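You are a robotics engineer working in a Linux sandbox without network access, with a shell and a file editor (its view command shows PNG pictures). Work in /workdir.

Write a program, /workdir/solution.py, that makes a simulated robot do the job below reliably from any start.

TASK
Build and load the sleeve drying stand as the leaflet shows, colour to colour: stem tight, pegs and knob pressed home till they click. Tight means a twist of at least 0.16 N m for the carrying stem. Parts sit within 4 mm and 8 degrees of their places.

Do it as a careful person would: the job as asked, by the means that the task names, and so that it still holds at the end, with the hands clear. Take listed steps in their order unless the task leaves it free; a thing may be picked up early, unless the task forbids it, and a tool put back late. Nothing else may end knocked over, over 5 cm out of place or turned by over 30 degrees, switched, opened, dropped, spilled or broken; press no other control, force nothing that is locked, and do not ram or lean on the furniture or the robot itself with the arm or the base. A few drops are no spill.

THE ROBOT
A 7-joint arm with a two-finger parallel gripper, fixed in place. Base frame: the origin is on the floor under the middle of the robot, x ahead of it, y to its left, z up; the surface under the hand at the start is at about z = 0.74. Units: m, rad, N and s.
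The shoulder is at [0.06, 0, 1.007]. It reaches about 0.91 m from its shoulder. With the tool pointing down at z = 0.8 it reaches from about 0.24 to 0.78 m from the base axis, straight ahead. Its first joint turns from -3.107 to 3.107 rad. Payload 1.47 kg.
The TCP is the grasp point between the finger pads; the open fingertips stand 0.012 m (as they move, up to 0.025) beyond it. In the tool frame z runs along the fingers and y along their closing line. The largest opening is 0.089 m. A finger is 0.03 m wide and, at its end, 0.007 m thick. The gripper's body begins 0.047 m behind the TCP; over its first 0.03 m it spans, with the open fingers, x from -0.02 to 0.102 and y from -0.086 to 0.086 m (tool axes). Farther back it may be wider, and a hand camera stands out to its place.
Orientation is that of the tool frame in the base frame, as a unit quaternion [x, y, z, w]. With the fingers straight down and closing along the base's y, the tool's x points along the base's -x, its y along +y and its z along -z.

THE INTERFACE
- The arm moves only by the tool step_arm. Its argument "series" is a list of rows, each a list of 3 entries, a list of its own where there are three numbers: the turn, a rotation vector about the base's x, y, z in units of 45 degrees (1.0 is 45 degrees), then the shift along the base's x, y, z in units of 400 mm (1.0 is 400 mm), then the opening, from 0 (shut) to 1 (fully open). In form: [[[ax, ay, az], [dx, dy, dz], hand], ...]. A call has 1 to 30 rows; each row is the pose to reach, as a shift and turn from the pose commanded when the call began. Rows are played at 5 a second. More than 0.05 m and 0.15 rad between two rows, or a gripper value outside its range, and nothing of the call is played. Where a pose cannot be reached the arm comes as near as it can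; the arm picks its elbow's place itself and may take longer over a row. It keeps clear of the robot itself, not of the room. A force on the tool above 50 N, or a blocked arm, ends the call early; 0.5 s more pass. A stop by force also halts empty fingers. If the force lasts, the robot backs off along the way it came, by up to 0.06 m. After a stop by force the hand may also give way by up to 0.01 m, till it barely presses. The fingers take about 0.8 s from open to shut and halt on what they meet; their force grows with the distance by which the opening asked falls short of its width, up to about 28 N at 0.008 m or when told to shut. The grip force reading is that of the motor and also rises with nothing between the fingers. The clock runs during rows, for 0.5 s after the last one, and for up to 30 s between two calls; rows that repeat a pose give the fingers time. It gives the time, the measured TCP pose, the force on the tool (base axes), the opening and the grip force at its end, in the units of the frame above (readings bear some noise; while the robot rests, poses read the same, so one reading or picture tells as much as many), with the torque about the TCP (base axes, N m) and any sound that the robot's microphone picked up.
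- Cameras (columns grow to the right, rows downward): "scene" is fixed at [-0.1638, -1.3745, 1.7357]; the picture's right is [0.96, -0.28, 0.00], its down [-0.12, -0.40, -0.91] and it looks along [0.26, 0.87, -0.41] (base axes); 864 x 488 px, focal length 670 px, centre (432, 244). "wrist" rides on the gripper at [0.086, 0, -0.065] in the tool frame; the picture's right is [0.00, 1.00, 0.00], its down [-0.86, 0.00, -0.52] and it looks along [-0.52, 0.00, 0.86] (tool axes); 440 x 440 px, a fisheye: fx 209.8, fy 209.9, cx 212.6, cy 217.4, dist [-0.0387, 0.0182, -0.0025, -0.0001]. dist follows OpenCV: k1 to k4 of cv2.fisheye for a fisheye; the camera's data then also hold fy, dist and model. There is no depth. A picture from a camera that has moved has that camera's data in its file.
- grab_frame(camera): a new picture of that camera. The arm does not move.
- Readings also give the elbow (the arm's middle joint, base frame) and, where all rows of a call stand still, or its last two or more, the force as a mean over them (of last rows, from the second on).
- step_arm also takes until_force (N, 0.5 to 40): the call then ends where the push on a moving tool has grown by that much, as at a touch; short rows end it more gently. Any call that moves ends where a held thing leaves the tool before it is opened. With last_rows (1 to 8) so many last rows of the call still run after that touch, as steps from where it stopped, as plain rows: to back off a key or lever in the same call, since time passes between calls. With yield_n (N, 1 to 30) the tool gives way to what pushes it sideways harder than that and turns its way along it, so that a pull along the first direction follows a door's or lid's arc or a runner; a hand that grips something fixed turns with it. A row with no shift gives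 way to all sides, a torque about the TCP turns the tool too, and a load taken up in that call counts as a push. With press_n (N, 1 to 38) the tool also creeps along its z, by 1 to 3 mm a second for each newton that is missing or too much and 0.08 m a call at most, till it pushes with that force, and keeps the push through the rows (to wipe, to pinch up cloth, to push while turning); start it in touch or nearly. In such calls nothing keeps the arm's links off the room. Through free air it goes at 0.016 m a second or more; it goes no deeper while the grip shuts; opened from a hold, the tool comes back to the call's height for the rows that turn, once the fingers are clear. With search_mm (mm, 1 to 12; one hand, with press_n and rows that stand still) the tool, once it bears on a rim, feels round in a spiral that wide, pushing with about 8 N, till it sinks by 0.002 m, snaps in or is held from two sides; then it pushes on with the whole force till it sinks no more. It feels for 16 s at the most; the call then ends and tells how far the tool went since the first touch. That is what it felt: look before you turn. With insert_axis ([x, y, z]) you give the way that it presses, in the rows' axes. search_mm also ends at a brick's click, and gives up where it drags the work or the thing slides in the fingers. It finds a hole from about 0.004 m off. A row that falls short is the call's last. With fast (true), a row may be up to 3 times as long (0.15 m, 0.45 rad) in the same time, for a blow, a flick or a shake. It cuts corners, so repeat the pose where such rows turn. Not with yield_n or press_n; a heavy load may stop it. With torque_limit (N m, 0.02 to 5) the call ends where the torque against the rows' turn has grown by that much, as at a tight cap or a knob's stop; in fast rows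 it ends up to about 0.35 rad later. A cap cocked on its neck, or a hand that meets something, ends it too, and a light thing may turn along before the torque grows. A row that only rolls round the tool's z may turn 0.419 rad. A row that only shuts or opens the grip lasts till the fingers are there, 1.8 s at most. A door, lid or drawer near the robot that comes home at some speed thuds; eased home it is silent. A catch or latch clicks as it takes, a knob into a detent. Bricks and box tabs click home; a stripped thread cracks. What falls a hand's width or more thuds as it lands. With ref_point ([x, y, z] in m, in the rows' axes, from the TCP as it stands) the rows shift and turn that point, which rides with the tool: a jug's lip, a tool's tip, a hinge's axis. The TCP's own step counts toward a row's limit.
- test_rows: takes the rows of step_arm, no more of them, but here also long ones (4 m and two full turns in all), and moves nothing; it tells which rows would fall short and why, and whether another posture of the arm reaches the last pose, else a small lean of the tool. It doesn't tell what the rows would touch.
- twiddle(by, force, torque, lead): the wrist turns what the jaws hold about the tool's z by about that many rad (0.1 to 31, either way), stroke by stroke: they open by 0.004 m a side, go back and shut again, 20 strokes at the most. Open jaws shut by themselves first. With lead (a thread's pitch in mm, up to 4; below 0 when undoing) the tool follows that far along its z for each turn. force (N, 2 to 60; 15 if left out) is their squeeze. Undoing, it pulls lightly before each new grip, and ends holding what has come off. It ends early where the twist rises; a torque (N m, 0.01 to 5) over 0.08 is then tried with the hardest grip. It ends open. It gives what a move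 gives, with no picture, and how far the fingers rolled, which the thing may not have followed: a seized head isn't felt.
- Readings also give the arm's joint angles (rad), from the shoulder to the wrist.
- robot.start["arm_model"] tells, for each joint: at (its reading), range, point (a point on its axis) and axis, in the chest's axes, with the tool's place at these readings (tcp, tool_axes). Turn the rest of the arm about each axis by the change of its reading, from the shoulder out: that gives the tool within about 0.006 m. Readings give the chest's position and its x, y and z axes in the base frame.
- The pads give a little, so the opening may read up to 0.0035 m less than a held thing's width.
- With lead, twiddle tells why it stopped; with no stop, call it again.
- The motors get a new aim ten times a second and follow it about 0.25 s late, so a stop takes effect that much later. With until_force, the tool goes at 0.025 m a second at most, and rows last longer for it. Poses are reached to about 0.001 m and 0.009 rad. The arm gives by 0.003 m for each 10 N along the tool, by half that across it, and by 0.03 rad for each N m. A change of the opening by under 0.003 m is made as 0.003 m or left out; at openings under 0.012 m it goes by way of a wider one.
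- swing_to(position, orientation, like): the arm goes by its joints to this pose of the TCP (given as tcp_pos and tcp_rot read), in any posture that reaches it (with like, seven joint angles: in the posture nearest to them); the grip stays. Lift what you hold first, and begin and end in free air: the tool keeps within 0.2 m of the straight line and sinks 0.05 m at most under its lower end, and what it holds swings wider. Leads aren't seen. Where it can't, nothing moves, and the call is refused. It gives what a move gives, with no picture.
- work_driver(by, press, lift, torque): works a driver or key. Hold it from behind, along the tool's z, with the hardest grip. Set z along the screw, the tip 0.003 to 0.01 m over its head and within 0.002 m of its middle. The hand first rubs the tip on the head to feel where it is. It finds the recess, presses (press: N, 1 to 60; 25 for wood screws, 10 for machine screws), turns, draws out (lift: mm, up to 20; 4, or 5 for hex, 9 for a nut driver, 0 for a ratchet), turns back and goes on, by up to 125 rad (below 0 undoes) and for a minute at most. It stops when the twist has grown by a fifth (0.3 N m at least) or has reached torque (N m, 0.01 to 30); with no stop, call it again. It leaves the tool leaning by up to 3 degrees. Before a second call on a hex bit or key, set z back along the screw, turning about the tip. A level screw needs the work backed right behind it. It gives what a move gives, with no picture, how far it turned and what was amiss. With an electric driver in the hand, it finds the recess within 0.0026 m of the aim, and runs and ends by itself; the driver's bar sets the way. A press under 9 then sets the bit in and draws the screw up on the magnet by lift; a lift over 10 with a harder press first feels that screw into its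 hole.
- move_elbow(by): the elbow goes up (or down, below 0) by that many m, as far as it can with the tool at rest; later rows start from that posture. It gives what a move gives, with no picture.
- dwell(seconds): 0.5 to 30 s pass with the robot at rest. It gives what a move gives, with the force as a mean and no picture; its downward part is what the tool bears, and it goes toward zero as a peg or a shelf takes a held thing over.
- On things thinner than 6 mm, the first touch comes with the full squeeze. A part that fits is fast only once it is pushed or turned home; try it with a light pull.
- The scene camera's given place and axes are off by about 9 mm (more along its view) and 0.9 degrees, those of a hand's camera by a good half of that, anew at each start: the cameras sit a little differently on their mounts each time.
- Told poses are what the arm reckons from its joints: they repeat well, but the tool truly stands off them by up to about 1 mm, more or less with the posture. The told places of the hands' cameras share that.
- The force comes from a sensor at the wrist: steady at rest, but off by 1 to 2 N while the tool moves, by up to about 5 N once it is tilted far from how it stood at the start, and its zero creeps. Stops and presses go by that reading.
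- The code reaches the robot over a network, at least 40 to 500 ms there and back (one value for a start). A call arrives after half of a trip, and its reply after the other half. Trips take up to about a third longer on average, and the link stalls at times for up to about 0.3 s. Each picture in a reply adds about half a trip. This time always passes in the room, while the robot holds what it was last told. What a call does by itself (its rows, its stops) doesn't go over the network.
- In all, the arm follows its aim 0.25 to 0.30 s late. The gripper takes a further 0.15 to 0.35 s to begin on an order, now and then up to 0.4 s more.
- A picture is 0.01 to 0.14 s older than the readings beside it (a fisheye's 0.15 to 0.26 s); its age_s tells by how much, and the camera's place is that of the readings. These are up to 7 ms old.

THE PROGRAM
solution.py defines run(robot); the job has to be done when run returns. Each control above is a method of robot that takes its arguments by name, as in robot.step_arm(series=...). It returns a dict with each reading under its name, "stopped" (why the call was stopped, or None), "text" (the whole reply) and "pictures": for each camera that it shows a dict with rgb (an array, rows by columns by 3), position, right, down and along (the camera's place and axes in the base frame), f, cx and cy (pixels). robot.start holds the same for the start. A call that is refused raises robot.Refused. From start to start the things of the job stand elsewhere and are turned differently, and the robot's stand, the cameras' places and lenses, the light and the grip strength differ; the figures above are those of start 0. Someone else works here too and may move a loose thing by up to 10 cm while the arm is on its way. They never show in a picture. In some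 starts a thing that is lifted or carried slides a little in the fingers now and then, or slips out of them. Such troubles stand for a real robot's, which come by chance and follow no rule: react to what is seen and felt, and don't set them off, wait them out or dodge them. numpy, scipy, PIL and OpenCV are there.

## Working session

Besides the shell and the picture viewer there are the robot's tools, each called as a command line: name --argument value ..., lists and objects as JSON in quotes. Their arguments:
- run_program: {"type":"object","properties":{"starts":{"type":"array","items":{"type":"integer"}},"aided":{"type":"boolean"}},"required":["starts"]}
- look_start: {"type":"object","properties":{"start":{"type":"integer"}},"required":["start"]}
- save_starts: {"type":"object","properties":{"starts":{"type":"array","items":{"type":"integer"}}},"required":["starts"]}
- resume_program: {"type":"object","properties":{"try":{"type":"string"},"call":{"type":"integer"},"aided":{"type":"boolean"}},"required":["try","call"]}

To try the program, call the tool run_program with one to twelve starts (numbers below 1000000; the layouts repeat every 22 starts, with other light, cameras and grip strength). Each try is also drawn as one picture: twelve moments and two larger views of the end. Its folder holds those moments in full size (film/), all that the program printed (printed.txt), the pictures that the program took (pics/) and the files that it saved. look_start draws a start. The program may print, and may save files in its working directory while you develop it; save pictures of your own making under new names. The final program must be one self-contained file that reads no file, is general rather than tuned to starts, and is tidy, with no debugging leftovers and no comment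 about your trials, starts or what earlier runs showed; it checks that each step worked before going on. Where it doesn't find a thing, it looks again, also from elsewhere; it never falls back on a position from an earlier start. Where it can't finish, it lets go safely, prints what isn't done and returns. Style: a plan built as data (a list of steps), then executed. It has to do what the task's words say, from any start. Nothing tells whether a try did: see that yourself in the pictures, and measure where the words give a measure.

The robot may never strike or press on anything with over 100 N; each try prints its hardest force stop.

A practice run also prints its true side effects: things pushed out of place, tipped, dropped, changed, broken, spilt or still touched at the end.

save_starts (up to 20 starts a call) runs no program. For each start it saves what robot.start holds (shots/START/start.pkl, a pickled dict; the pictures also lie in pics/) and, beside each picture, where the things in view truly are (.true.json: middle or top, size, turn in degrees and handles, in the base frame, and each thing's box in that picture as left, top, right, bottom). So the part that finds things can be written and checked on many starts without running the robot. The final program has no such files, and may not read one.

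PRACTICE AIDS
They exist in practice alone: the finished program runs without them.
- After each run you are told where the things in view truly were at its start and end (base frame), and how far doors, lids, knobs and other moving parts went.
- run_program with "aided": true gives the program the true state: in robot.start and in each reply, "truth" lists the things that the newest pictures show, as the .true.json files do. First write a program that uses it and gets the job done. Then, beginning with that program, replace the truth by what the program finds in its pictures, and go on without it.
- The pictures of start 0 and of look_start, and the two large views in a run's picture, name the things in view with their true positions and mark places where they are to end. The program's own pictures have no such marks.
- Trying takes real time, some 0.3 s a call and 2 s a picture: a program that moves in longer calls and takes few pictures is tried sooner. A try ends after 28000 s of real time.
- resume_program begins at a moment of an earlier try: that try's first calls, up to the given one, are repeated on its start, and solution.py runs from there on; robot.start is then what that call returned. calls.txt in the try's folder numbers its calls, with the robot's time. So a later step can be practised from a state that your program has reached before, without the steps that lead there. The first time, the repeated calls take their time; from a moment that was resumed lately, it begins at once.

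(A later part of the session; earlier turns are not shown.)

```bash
        arm = self.arm
        if self.held and lean_of(arm.tool) > 2 * DEG:
            self.let_go()
        if not self.held:
            tool = self.planner.from_above(place_of(self.seat(step, part.kind.rest + 74)), 0.027, part)
            arm.set_opening(0.04)
            self.approach(nudged(tool, STAND_OFF * Z))
            self.feel(place_of(tool) - place_of(arm.tool), 4)
        self.held, part.frame = None, self.seat(step)
        for _ in range(6):
            stopped = arm.call("twiddle", by=12, force=20, torque=STEM_TORQUE, lead=1.25)
            note("  twiddle", arm.reading.get("fingers rolled"), place_of(arm.tool), stopped)  # DEV
            part.fast = "torque asked" in str(stopped)
            if part.fast:
                break
        arm.opening = arm.width / FULL_OPENING
        self.let_go()
        if not part.fast:
            raise Trouble("the stem did not get tight")

    def check_seated(self, step, part):
        """Looks whether the part sits in its place; if it is not seen there at once, from more sides."""
        seat = self.seat(step)
        part.frame = seat
        for closer in (False, True):
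            views = self.look_around(place_of(seat), 0.25) if closer else [self.look()]
            frame, sure = self.world.judge(part, views, seat, (1, 1, 2, 1, 1, 2), (4, 3, 2, 1.5))
            off = norm(place_of(frame) - place_of(seat))
            note("  seated?", part.name, "sure %.2f" % sure, (place_of(frame) - place_of(seat)) / MM, turn_between(seat, frame) / DEG)  # DEV
            if sure > 0.45 and off < 3 * MM:
                return True
        return False

    def part_for(self, step):
        if str(step) not in self.parts_of:
            free = [part for part in self.world.parts if part.kind.name == step.kind
                    and part.colour in (step.socket, "dark", "steel", "red", "pale") and part not in self.parts_of.values()]
            self.parts_of[str(step)] = min(free, key=lambda part: 9 if part.frame is None else norm(part.middle - place_of(self.world.foot)))
        return self.parts_of[str(step)]

    def attempt(self, step):
        part = self.part_for(step)
        if not part.mounted:
            if not self.held:
                self.fetch(part, self.goal(step))
            self.put_on(step)
            part.mounted = True
        try:
            if step.fastening:
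                getattr(self, step.fastening)(step, part)
            else:
                self.let_go()
        finally:
            if self.held:
                self.let_go()
            if not self.check_seated(step, part):
                part.mounted = False
                part.lose()
        if not part.mounted:
            raise Trouble(f"the {part.name} is not on its seat")

    def fetch(self, part, goal):
        if part.frame is None:
            self.find(part)
        elif not part.studied and (axis_of(part.frame)[2] < 0.9999 or part.sure < 0.6) and part.shape is not PLATE:
            if not self.study(part):
                self.find(part)
        self.account_for_parts(part.middle)
        grip, margin = self.choose_grip(part, goal)
        if grip is None:
            raise Trouble(f"no way was found to take hold of the {part.name}")
        self.pick(part, grip, margin)

    def perform(self, step):
        for _ in range(ATTEMPTS):
            try:
                self.attempt(step)
                note("done", step, self.arm.reading["time"])  # DEV
                return True
            except Trouble as trouble:
                print(f"{step}: {trouble}")
        return False


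def centred(part, frame):
    """A part's frame in the tool's, with its axis brought midway between the pads."""
    grip = apply(frame, part.shape.middle[None])[0]
    flat = unit(axis_of(frame) * [1, 0, 1])
    turn = unit(np.cross(axis_of(frame), flat)) * angle_between(axis_of(frame), flat)
    return pose(grip * [1, 0, 1], turn) @ pose(-grip) @ frame


def run(robot):
    job = Job(robot)
    job.learn_the_bench()
    for stage in PLAN:
        for step in stage:
            if not job.perform(step):
                print(f"Not done: {step} and what follows")
                return
    print("done")
E
cat > src/z_dev.py <<'E'


def note(*a):
    print(*[np.round(x, 2 if np.abs(x).max() > 1.3 or True else 3).tolist() if isinstance(x, (np.ndarray, np.floating)) else x for x in a], flush=True)


_run = run
def run(robot):
    import pickle, traceback
    log = [('start', {}, dict(robot.start, pictures={'wrist': robot.start['pictures'].get('wrist')} if robot.start.get('pictures') else {}))]
    class Spy:
        start = robot.start; Refused = robot.Refused
        def __getattr__(s, name):
            def f(**kw):
                try: o = getattr(robot, name)(**kw)
                except robot.Refused as e:
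                    log.append((name, kw, str(e))); raise
                log.append((name, kw, dict(o)))
                if o.get('heard') and 'snap' not in str(o['heard']): print('   [call %d heard %s]' % (len(log) - 1, o['heard']))
                return o
            return f
    global note
    plain = note
    note = lambda *a: plain('%4d' % (len(log) - 1), *a)
    try: _run(Spy())
    except Exception: traceback.print_exc(file=__import__('sys').stdout)
    finally: pickle.dump(log, open('log.pkl', 'wb'))
E
python3 - <<'E'
s=open('/workdir/src/c_camera.py').read()
s=s.replace("def __init__(self, picture, lens, tool, width):","def __init__(self, picture, lens, tool, width, load=()):")
s=s.replace("[(s, 2.5 * MM) for s in fingers(width)] + [(HAND_BODY[0], 5 * MM)]","[(s, 2 * MM) for s in fingers(width) + list(load)] + [(HAND_BODY[0], 5 * MM)]")
open('/workdir/src/c_camera.py','w').write(s)
s=open('/workdir/src/b_arm.py').read()
s=s.replace("def hand_skin(width):","@lru_cache\ndef hand_skin(width):")
s=s.replace("        self.stand(3)\n","        self.stand(1)\n        self.stand(2)\n")
open('/workdir/src/b_arm.py','w').write(s)
s=open('/workdir/src/a_geometry.py').read()
s=s.replace("from itertools","from functools import lru_cache\nfrom itertools").replace("DEBUG = False\n","DEBUG = False  # DEV\n")
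open('/workdir/src/a_geometry.py','w').write(s)
s=open('/workdir/src/e_world.py').read()
s=s.replace("agreement,outline))\n","agreement,outline))  # DEV\n").replace("(sure,gap/MM))\n","(sure,gap/MM))  # DEV\n")
s=s.replace('''    mounted: bool = False
''','''    sure: float = 0
    studied: bool = False       # measured from close by
    mounted: bool = False
    fast: bool = False          # clicked home or screwed tight
''')
s=s.replace('''        return apply(self.frame, self.shape.middle[None])[0]

''','''        return apply(self.frame, self.shape.middle[None])[0]

    def lose(self):
        self.last_seen, self.frame, self.studied = self.middle, None, False

''',1)
s=s.replace('''        self.fixtures = [box((100, 1200), (-900, 900), (600, TABLE_Z / MM + 150))]
''','''        self.fixtures, self.clutter = [], []
''')
s=s.replace('''    def learn_fixtures(''','''    def airspace(self):
        """What a swing keeps clear of: all that is known, and the height of an upright part anywhere."""
        return self.solids() + [box((150, 1300), (-900, 900), (0, TABLE_Z / MM + (115 if self.fixtures else 160)))]

    def learn_fixtures(''')
s=s.replace('''find_leaflet(views, self.board)
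''','''find_leaflet(views, self.board)
        self.clutter = [box((175, 600), (-600, 600), (-9, 62)).at(self.board)]

    def note_holders(self):
        """Pegs that stand, stand in holders."""
        self.fixtures += [drum(12, 0, 20).at(self.standing(part.middle)) for part in self.parts
                          if part.shape is PEG and part.frame is not None and abs(axis_of(part.frame)[2]) > 0.99]

    def note_obstacle(self, tool, width):
        """Remembers that the fingertips met something here."""
        self.fixtures += [tip.at(tool @ pose(0.01 * Z)) for tip in fingers(width)[:2]]
''')
s=s.replace("def standing(self, part, middle):","def standing(self, middle):").replace("self.standing(part, apply","self.standing(apply").replace("The part's frame if it stood","A part's frame if it stood")
s=s.replace("def search(self, part, views, around=None, reach=1.0):","def search(self, part, views, around=None, reach=1.0, least=0.45):").replace("None, 0.45\n","None, least\n")
s=s.replace("        part.sure = best\n","        part.sure, part.studied = best, reach < 0.1\n        note('search', part.name, 'sure %.2f' % best, *([] if part.frame is None else [part.middle / MM, axis_of(part.frame)])) if around is not None else 0  # DEV\n")
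s=s.replace('''        self.foot, agreement, _ = fit(nearest(views, place_of(rough), 8), FOOT, nudged(rough, -0.008 * Z),
                                      (5, 5, 0.5, 0, 0, 3), reaches=(6, 4, 3, 2, 1.5, 1.5))
        if agreement < 0.45:
            self.foot = None
            raise Trouble("the stand's foot was not found")
''','''        mounted = [part for part in self.parts if part.mounted]
        rough = nudged(rough, -0.008 * Z)
        cover = [solid for part in mounted for solid in part.shape.at(rough @ inv(self.foot) @ part.frame)]
        foot, agreement, _ = fit(nearest(views, place_of(rough), 8), FOOT, rough, (5, 5, 0.5, 0, 0, 3),
                                 cover, (6, 4, 3, 2, 1.5, 1.5))
        if agreement < 0.4:
            raise Trouble("the stand's foot was not found")
        for part in mounted:
            part.frame = foot @ inv(self.foot) @ part.frame
        self.foot = foot
''')
s+='''    def notice_changes(self, views, *without):
        """Marks as lost the loose parts that these views should show and do not, and returns them."""
        gone = []
        for part in self.parts:
            if part.frame is None or part.mounted or part in without:
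                continue
            blockers, skin = self.blockers(part, part.middle), apply(part.frame, part.shape.skin(0.015))
            clear = [view for view in views if norm(view.eye - part.middle) < 0.36
                     and in_sight(view, skin, blockers, -2 * MM).mean() > 0.75]
            if clear:
                sure = self.judge(part, clear, part.frame, (1, 1, 1, 1, 1, 1), (2, 1.5))[1]
                if sure < 0.33:
                    note("  gone?", part.name, "%.2f" % sure)  # DEV
                    part.lose()
                    gone.append(part)
        return gone

    def in_fingers(self, part, view, expected):
        """The held part's frame as this view shows it, and how sure that is."""
        tool, best = view.tool, (expected, 0)
        rough = [expected]
        pads = apply(tool, np.array([[0, 0, 0.012]]))[0]
        slides = grid(steps(-0.012, 0.012, 0.003), steps(-0.012, 0.024, 0.003), steps(-30, 30, 2.5) * DEG).reshape(-1, 3)
        frames = (pose(pads + slides[:, :2] @ tool[:3, [0, 2]].T, slides[:, 2:] * tool[:3, 1]) @ pose(-pads) @ expected)
        if part.shape is not PLATE:
            scores = outline_score([view], part.shape, part.colour, apply(frames, part.shape.middle[None])[:, 0], axis_of(frames))
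            rough.append(frames[(scores - 0.02 * norm(slides / [0.006, 0.012, 0.2], axis=1)).argmax()])
        for frame, bonus in zip(rough, (0.05, 0)):
            frame, agreement, _ = fit([view], part.shape, frame, (1.5, 0.3, 3, 0.3, 3, 3), (), (4, 3, 2, 1.5, 1.5), tool[:3, :3])
            if agreement + bonus > best[1]:
                best = (frame, agreement + bonus)
        return best

    def seat_correction(self, view, seat, kind):
        """The shift that takes a seat to where this view shows it; None if the foot is not there."""
        cover = [solid for part in self.parts if part.frame is not None for solid in part.shape.at(part.frame)]
        foot, agreement, count = fit([view], FOOT, self.foot, (1, 1, 0, 0, 0, 0.3), cover, (3, 2, 1.5, 1.5))
        correction = foot @ inv(self.foot)
        note("  foot", "%.2f %d" % (agreement, count), (place_of(correction @ seat) - place_of(seat)) / MM)  # DEV
        if count > 40 and agreement < 0.3:
            return None
        for part in self.parts:
            if (part.mounted and part.shape in (PEG, STEM) and norm((place_of(part.frame) - place_of(seat))[:2]) < 0.01):
                expected = correction @ part.frame
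                frame, agreement, count = fit([view], part.shape, expected, (0.3, 0.3, 0, 0.7, 0.7, 0), self.blockers(part, part.middle), (3, 2, 1.5, 1.5))
                top = 2 * part.shape.middle[None]
                note("  post", "%.2f %d" % (agreement, count), (apply(frame, top) - apply(expected, top))[0] / MM)  # DEV
                if agreement > 0.5 and count > 20:
                    correction = pose((apply(frame, top) - apply(expected, top))[0] * [1, 1, 0]) @ correction
        return correction


'''
open('/workdir/src/e_world.py','w').write(s)
s=open('/workdir/src/d_shapes.py').read()
s=s.replace("@dataclass\nclass Shape","@dataclass(eq=False)\nclass Shape")
open('/workdir/src/d_shapes.py','w').write(s)
E
cat > build.sh <<'E'
cat src/[a-g]_*.py src/z_dev.py > solution.py; cp solution.py dev.py; python3 -m py_compile solution.py
E
sed -i 's/^cat src.*/sh build.sh/' det.sh; sh build.sh
cat > t_plan.py <<'E'
import dev as M,time,sys,pickle
from dev import *
from data import *
for r in RUNS:
    s=r.split('start')[1]
    if sys.argv[1:] and s not in sys.argv[1:]: continue
    st=pickle.load(open(r+'/log.pkl','rb'))[0][2]
    class R: start=st; Refused=Exception
    J=Job(R); W=J.world=J.planner.world=pickle.load(open('v/world_%s.pkl'%s,'rb')); W.note_holders(); out=[]; t0=time.time()
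    M.note=lambda *a:None
    for step in sum(PLAN,[]):
        p=J.part_for(step); t=time.time(); g=J.goal(step)
        for m in (6,3.5):
            c,grip=J.planner.picking(p,g,m*MM)
            if grip is not None and np.isfinite(c): break
        if not np.isfinite(c): out.append(p.name+' NONE')
        else:
            c2,f,gap=J.planner.placing(p,grip,g); txt=''
            fr=p.frame; p.frame=None
            try:
                class A: tool=fr@grip; joints=J.arm.kinematics.solve((fr@grip)[None])[0][0]; width=p.kind.width*MM; kinematics=J.arm.kinematics
                up,j,down=Planner(A,W).route(nudged(f,g.approach*Z)@grip,apply(inv(grip),p.shape.skin(0.009)))
                if len(up)>1 or len(down)>2: txt='*'
            except Trouble as e: txt=str(e)
            out.append('%s%s %.1f'%(p.name[0],p.kind.name[0],c)+(' L%.0f/%.0f'%(lean_of(fr@grip)/DEG,lean_of(f@grip)/DEG) if c>1 else '')+(' m' if m<6 else '')+(' g%.0f'%(gap/MM) if gap else '')+txt+(' %.0fs'%(time.time()-t) if time.time()-t>4 else ''))
        p.frame=J.seat(step); p.mounted=True
    print(s,', '.join(out),'%.0fs'%(time.time()-t0),flush=True)
E
sh det.sh > /dev/null; (python3 t_plan.py 0 1 3 4 6 9 > v/o1.txt 2>&1 & python3 t_plan.py 11 12 15 16 19 20 > v/o2.txt 2>&1; wait); cat v/o1.txt v/o2.txt
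```

```text
0 pp 0.6*, ss 0.2, kk 0.2, pp 0.1, pp 0.2, pp 0.1, pp 0.3*, yc 4.1 L0/0 g50, gc 3.2 L0/0 g50, pc 2.7 L0/0 g50, bc 2.3 L10/15 g40, ys 0.2, gs 0.2, ps 0.2, bs 4.4 L21/60 16s
1 pp 0.5, ss 0.1, kk 0.1, pp 0.1, pp 0.2, pp 0.1, pp 0.2, yellow collar NONE, gc 2.4 L9/15 g40, pc 2.8 L0/0 g50, bc 2.7 L0/0 g50, ys 0.1, gs 0.9, ps 0.1, bs 0.2 15s
3 pp 0.4, ss 0.1, kk 0.1, pp 0.2, pp 0.1, pp 0.3, pp 0.1, yc 4.1 L0/0 g50, gc 1.9 L11/15 g40 5s, pc 2.7 L0/0 g50, bc 2.9 L0/0 g50, ys 0.1, gs 3.5 L16/45 g23, ps 0.1, bs 0.2 20s
4 pp 1.3 L15/15, ss 0.2, kk 0.1, pp 0.1, pp 0.2, pp 0.1, pp 0.9, yc 4.0 L0/0 g50, gc 2.2 L14/15 g40, pc 3.0 L0/0 g50, bc 2.8 L0/0 g50, ys 0.2, gs 0.1, ps 3.6 L40/45, bs 0.2 19s
6 pp 1.4 L15/15, ss 0.2, kk 0.3, pp 0.2, pp 0.2, pp 0.3, pp 0.9*, yc 4.1 L0/0 g50, gc 3.5 L0/0 g50*, pc 2.8 L0/0 g50, bc 2.8 L0/0 g50, ys 0.2, gs 0.2, ps 4.0 L45/45 5s, bs 0.2 18s
9 pp 0.4, ss 0.2, kk 0.8, pp 0.1, pp 0.2, pp 0.1, pp 0.3, yc 4.1 L0/0 g50, gc 2.2 L12/15 g40, pc 2.8 L0/0 g50, bc 2.2 L15/15 g40, ys 0.2, gs 0.2, ps 0.2, bs 3.5 L19/45 g12 17s
11 pp 1.4 L14/15, ss 0.2, kk 0.2, pp 0.2, pp 0.2, pp 0.4*, pp 0.9*, yc 4.1 L0/0 g50, gc 2.1 L10/15 g40 5s, pc 2.8 L0/0 g50, bc 2.7 L0/0 g50, ys 3.9 L40/45 g12, gs 0.4*, ps 0.2, bs 0.2 19s
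12 pp 1.3 L15/15, ss 0.1, kk 0.1, pp 0.1, pp 0.2, pp 0.1, pp 0.2, yc 6.3 L0/0 g50, gc 3.2 L12/15 g50, pc 2.7 L0/0 g50, bc 2.7 L0/0 g50, ys 0.1, gs 0.1, ps 0.2, bs 0.2 13s
15 pp 3.2 L30/30, ss 0.1, kk 0.3, pp 0.1, pp 0.2, pp 0.1, pp 0.8*, yc 2.1 L15/15 g40, gc 3.1 L0/0 g50, pc 2.7 L0/0 g50, bc 2.5 L8/15 g40, ys 0.1, gs 0.1, ps 0.1, bs 0.2 19s
16 pp 0.5, ss 0.1, kk 0.1, pp 0.1, pp 0.2, pp 0.1, pp 0.3, yc 3.2 L0/0 g50, green collar NONE, pc 4.9 L0/0 g50, bc 2.8 L0/0 g50, ys 0.2, gs 0.1, ps 0.8, bs 4.4 L31/60 16s
19 pp 3.3 L30/30, ss 0.2, kk 0.1, pp 0.1, pp 0.2, pp 0.1, pp 0.9, yc 4.1 L0/0 g50, gc 3.0 L0/0 g50, pc 2.7 L0/0 g50, bc 2.8 L0/0 g50, ys 0.2, gs 0.1, ps 0.1, bs 3.9 L5/60* 15s
20 pp 1.3 L15/15, ss 0.2, kk 1.4 L15/15, pp 0.1, pp 0.2, pp 0.1, pp 0.3*, yc 4.1 L0/0 g50, gc 3.1 L7/15 g40*, pc 2.7 L0/0 g50, bc 2.1 L8/15 g40 5s, ys 0.2, gs 0.2, ps 0.2, bs 4.9 L15/75 g12 19s
```

```bash
cd /workdir; ls; wc -l src/*.py; cat src/build.sh; cat src/a_geometry.py src/b_arm.py
```

```text
__pycache__
build.sh
cal.pkl
data.py
det.sh
dev.py
mont.py
old
pics
pr.sh
runs
shots
show.py
solution.py
src
start0
t_cal.py
t_col.py
t_det.py
t_leaf.py
t_plan.py
truth.py
v
  155 src/a_geometry.py
  156 src/b_arm.py
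  201 src/c_camera.py
  264 src/d_shapes.py
  274 src/e_world.py
  172 src/f_plan.py
  405 src/g_job.py
   20 src/x_survey.py
   27 src/z_dev.py
 1674 total
"""Builds and loads the sleeve drying stand.

The wrist camera surveys the work board and calibrates itself on the wood grain. Shape models
of the parts are fitted to its pictures. The leaflet's steps are listed as data and then
executed: each part is looked at again, picked with a collision-checked grip, measured in the
fingers, put on its seat, fastened and checked.
"""
from dataclasses import dataclass, field
from functools import lru_cache
from itertools import permutations, product

import cv2
import numpy as np
from numpy.linalg import inv, norm
from scipy.ndimage import map_coordinates
from scipy.optimize import least_squares
from scipy.spatial.transform import Rotation

MM = 0.001
DEG = np.pi / 180
X, Y, Z = np.eye(3)
TABLE_Z = 0.74
DEBUG = False  # DEV


class Trouble(Exception):
    """An attempt did not work; the message tells why."""


# ------------------------------------------------------------------------------- geometry

def unit(v):
    return v / (norm(v, axis=-1, keepdims=True) + 1e-12)


def pose(shift=(0, 0, 0), turn=(0, 0, 0)):
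    """4 x 4 poses from shifts and rotation vectors."""
    shift, turn = np.broadcast_arrays(np.asarray(shift, float), np.asarray(turn, float))
    out = np.zeros(shift.shape[:-1] + (4, 4))
    matrices = Rotation.from_rotvec(turn.reshape(-1, 3).copy()).as_matrix()
    out[..., :3, :3] = matrices.reshape(shift.shape + (3,))
    out[..., :3, 3] = shift
    out[..., 3, 3] = 1
    return out


def spin(axis, angles):
    return pose(turn=np.multiply.outer(angles, axis))


def place_of(frame):
    return frame[..., :3, 3]


def axis_of(frame):
    return frame[..., :3, 2]


def apply(frame, points):
    return points @ np.swapaxes(frame[..., :3, :3], -1, -2) + frame[..., None, :3, 3]


def nudged(frame, shift=(0, 0, 0), turn=(0, 0, 0)):
    """The frame shifted, and turned about its own origin, both in the outer axes."""
    return pose(place_of(frame) + shift, turn) @ pose(-place_of(frame)) @ frame


def turn_between(start, end):
    return Rotation.from_matrix(end[..., :3, :3] @ np.swapaxes(start[..., :3, :3], -1, -2)).as_rotvec()


def angle_between(a, b):
    return np.arccos(np.clip((unit(a) * unit(b)).sum(-1), -1, 1))


def steps(low, high, spacing):
    return np.linspace(low, high, int(np.ceil(abs(high - low) / spacing)) + 1)


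def grid(*axes):
    return np.stack(np.meshgrid(*axes, indexing="ij"), -1)


def circle(count):
    angles = np.arange(count) * 2 * np.pi / count
    return np.c_[np.cos(angles), np.sin(angles), np.zeros(count)]


@dataclass
class Solid:
    """A box, or a cylinder round its z axis, given by its middle and half sizes."""
    frame: np.ndarray
    half: np.ndarray
    round: bool = False

    def at(self, frame):
        return Solid(frame @ self.frame, self.half, self.round)

    def local(self, points):
        return (points - place_of(self.frame)) @ self.frame[:3, :3]

    def distance(self, points):
        x, y, z = np.moveaxis(np.abs(self.local(points)), -1, 0)
        if self.round:
            gaps = np.array([np.hypot(x, y) - self.half[0], z - self.half[2]])
        else:
            gaps = np.array([x - self.half[0], y - self.half[1], z - self.half[2]])
        return np.sqrt((np.maximum(gaps, 0) ** 2).sum(0)) + np.minimum(gaps.max(0), 0)

    def hides(self, eye, points, grow):
        """Which sight lines from the eye to the points cross the solid, grown by so much."""
        start, half = self.local(eye), self.half + grow
        ray = self.local(points) - start + 1e-12
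        ends = np.array([(-half - start) / ray, (half - start) / ray])
        enter, leave = ends.min(0), ends.max(0)
        if self.round:
            a, b = (ray[..., :2] ** 2).sum(-1), ray[..., :2] @ start[:2]
            root = np.sqrt(np.maximum(b * b - a * (start[:2] @ start[:2] - half[0] ** 2), 0))
            enter[..., :2], leave[..., :2] = ((-b - root) / a)[..., None], ((root - b) / a)[..., None]
        return np.maximum(enter.max(-1), 0) < np.minimum(leave.min(-1), 1)

    def skin(self, spacing):
        """Points spread over the surface."""
        cells = grid(*(steps(-1, 1, spacing / (half + 1e-9)) for half in self.half)).reshape(-1, 3)
        cells = cells[np.abs(cells).max(1) > 0.999]
        if self.round:
            cells[:, :2] = unit(cells[:, :2]) * np.abs(cells[:, :2]).max(1, keepdims=True)
        return apply(self.frame, cells * self.half)


def box(x, y, z):
    """A box from its spans in mm."""
    low, high = np.sort([x, y, z]).T * MM
    return Solid(pose((low + high) / 2), (high - low) / 2)


def drum(radius, low, high, x=0, y=0):
    """An upright cylinder from measures in mm."""
    solid = box((x - radius, x + radius), (y - radius, y + radius), (low, high))
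    solid.round = True
    return solid


def clearance(solids, points):
    """Each point's distance to the nearest solid; exact up to 5 cm."""
    flat = points.reshape(-1, 3)
    low, high = flat.min(0, initial=9) - 0.05, flat.max(0, initial=-9) + 0.05
    nearest = np.full(points.shape[:-1], 0.05)
    for solid in solids:
        reach = np.abs(solid.frame[:3, :3]) @ solid.half
        if (place_of(solid.frame) + reach > low).all() and (place_of(solid.frame) - reach < high).all():
            nearest = np.minimum(nearest, solid.distance(points))
    return nearest


# ------------------------------------------------------------------------------- the robot

FULL_OPENING = 0.0889
POINTING_DOWN = spin(Y, np.pi)
GAZE = np.array([-np.sin(20 * DEG), 0, np.cos(20 * DEG)])    # middle of the wrist camera's free view
EYE = np.array([0.086, 0, -0.065])
HAND_BODY = [box((-21, 21), (-52, 52), (-85, -47)), box((-37, 37), (-52, 52), (-150, -85)),
             box((-55, -33), (-25, 25), (-115, -77))]
CAMERA_BODY = [box((80, 110), (-15, 15), (-93, -61)), box((37, 95), (-7, 7), (-125, -85))]


def fingertip(width):
    """How far the fingertips stand beyond the TCP; they swing on 55 mm links."""
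    return np.sqrt(0.055 ** 2 - (width / 2 - 0.009) ** 2) - 0.03004


def fingers(width):
    """Solids in the tool frame: the two fingertips, the two fingers, the two linkages."""
    y, z = width / 2 / MM, fingertip(width) / MM
    shapes = [(15, (y, y + 7), (z - 12, z)), (15, (y, y + 14), (z - 42, z - 12)),
              (17, (y + 8, y + 42), (-70, z - 42))]
    return [box((-x, x), np.multiply(span, side), length) for x, span, length in shapes for side in (1, -1)]


@lru_cache
def hand_skin(width):
    """Points on the hand, each with the gap that it should keep."""
    solids = fingers(width) + HAND_BODY + CAMERA_BODY
    spacing = [7, 7, 9, 9] + [14] * (len(solids) - 4)
    gaps = [0, 0, 1, 1, 4, 4, 4] + [8] * (len(solids) - 7)
    clouds = [solid.skin(s * MM) for solid, s in zip(solids, spacing)]
    return np.vstack(clouds), np.repeat(gaps, [len(cloud) for cloud in clouds]) * MM


class Kinematics:
    def __init__(self, start):
        model, chest = start["arm_model"], np.array(start["chest position"])
        self.zero = np.array(model["at"])
        self.low, self.high = np.array(model["range"]).T + [[0.2], [-0.2]]
        self.points = np.array(model["point"]) + chest
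        self.axes = unit(np.array(model["axis"]))
        self.tool = pose(np.array(model["tcp"]) + chest,
                         Rotation.from_matrix(np.transpose(model["tool_axes"])).as_rotvec())
        self.shoulder = self.points[0]

    def forward(self, joints):
        """Tool poses, and each joint's place and axis, for rows of joint angles."""
        frame, places, axes = np.tile(np.eye(4), (len(joints), 1, 1)), [], []
        for point, axis, angles in zip(self.points, self.axes, (joints - self.zero).T):
            places.append(frame[:, :3, :3] @ point + place_of(frame))
            axes.append(frame[:, :3, :3] @ axis)
            frame = frame @ pose(point, np.outer(angles, axis)) @ pose(-point)
        return frame @ self.tool, np.stack(places, 1), np.stack(axes, 1)

    def solve(self, tools, joints=None):
        """Joint angles for tool poses, elbow up unless started elsewhere, and which are reached."""
        if joints is None:
            wrist = place_of(tools) - 0.25 * axis_of(tools) - self.shoulder
            joints = np.tile([0, 0.2, 0, 1.7, 0, 1.2, 0], (len(tools), 1))
            joints[:, 0] = np.arctan2(wrist[:, 1], wrist[:, 0])
            rest = inv(self.forward(joints)[0]) @ tools
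            joints[:, 6] = np.arctan2(rest[:, 1, 0] - rest[:, 0, 1], rest[:, 0, 0] + rest[:, 1, 1])
        for _ in range(30):
            now, places, axes = self.forward(joints)
            error = np.hstack([place_of(tools) - place_of(now), 0.3 * turn_between(now, tools)])
            if np.abs(error).max() < 0.1 * MM:
                break
            rates = np.concatenate([np.cross(axes, place_of(now)[:, None] - places), 0.3 * axes], 2)
            damped = np.swapaxes(rates, 1, 2) @ rates + 1e-4 * np.eye(6)
            change = (rates @ np.linalg.solve(damped, error[..., None]))[..., 0]
            change /= np.maximum(1, np.abs(change).max(1, keepdims=True) / 0.3)
            joints = np.clip(joints + change, self.low, self.high)
        return joints, (norm(error, axis=1) < 0.5 * MM) & (joints[:, 3] > 0.45)

    def arm_clearance(self, solids, joints):
        """Gap between the solids and the wrist and forearm."""
        tools, places, _ = self.forward(joints)
        flange = place_of(tools) - 0.19 * axis_of(tools)
        shares = np.linspace(0, 1, 6)[:, None, None]
        line = [a + shares * (b - a) for a, b in ((flange, places[:, 5]), (places[:, 5], places[:, 3]))]
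        grown = [Solid(s.frame, s.half + 0.06, s.round) for s in solids]
        return clearance(grown, np.vstack(line)).min(0)


class Arm:
    """Moves the robot and keeps its newest readings."""

    def __init__(self, robot):
        self.robot = robot
        self.kinematics = Kinematics(robot.start)
        self.reading = robot.start
        self.opening = 1.0
        self.clicked = False

    @property
    def tool(self):
        return pose(self.reading["tcp_pos"], Rotation.from_quat(self.reading["tcp_rot"]).as_rotvec())

    @property
    def joints(self):
        return np.array(self.reading["joint angles"])

    @property
    def width(self):
        return max(self.reading["grip_width"], 0)

    def call(self, control, **arguments):
        """Calls a control; returns why it stopped, or None."""
        try:
            self.reading = getattr(self.robot, control)(**arguments)
        except self.robot.Refused as refusal:
            raise Trouble(f"{control} was refused: {refusal}") from None
        self.clicked |= any(word in str(self.reading.get("heard")) for word in ("snap", "click"))
        return self.reading["stopped"]

    def play(self, turns, shifts, **options):
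        series = [[(turn / (45 * DEG)).tolist(), (shift / 0.4).tolist(), self.opening]
                  for turn, shift in zip(turns, shifts)]
        return self.call("step_arm", series=series, **options)

    def move(self, goal, stride=0.03, **options):
        """A straight move, eased at both ends."""
        shift, turn = place_of(goal) - place_of(self.tool), turn_between(self.tool, goal)
        count = int(min(30, max(norm(shift) / stride, norm(turn) / 0.09) + 2))
        shares = (1 - np.cos(np.linspace(0, np.pi, count + 1)[1:, None])) / 2
        return self.play(shares * turn, shares * shift, **options)

    def feel(self, shift, force, stride=0.004):
        """Goes slowly by the shift; tells whether a push of that force ended it."""
        count = int(min(30, norm(shift) / stride + 1))
        shares = np.linspace(0, 1, count + 1)[1:, None]
        return bool(self.play(np.zeros((count, 3)), shares * shift, until_force=force))

    def stand(self, rows, **options):
        return self.play(np.zeros((rows, 3)), np.zeros((rows, 3)), **options)

    def set_opening(self, width):
        self.opening = float(np.clip(width / FULL_OPENING, 0, 1))
        self.stand(1)
        self.stand(2)

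    def swing(self, goal, joints):
        return self.call("swing_to", position=place_of(goal).tolist(), like=joints.tolist(),
                         orientation=Rotation.from_matrix(goal[:3, :3]).as_quat().tolist())

    def picture(self):
        self.call("dwell", seconds=0.5)
        return self.robot.grab_frame(camera="wrist")["pictures"]["wrist"]


def viewpoints(target, bearing, slant, distance):
    """Tool poses from which the camera sees the target, from that bearing and slant."""
    turned = spin(Z, bearing - np.pi) @ spin(Y, 20 * DEG - slant) @ POINTING_DOWN
    return pose(target) @ turned @ pose(-EYE - np.multiply.outer(distance, GAZE))

cat: src/build.sh: No such file or directory
```

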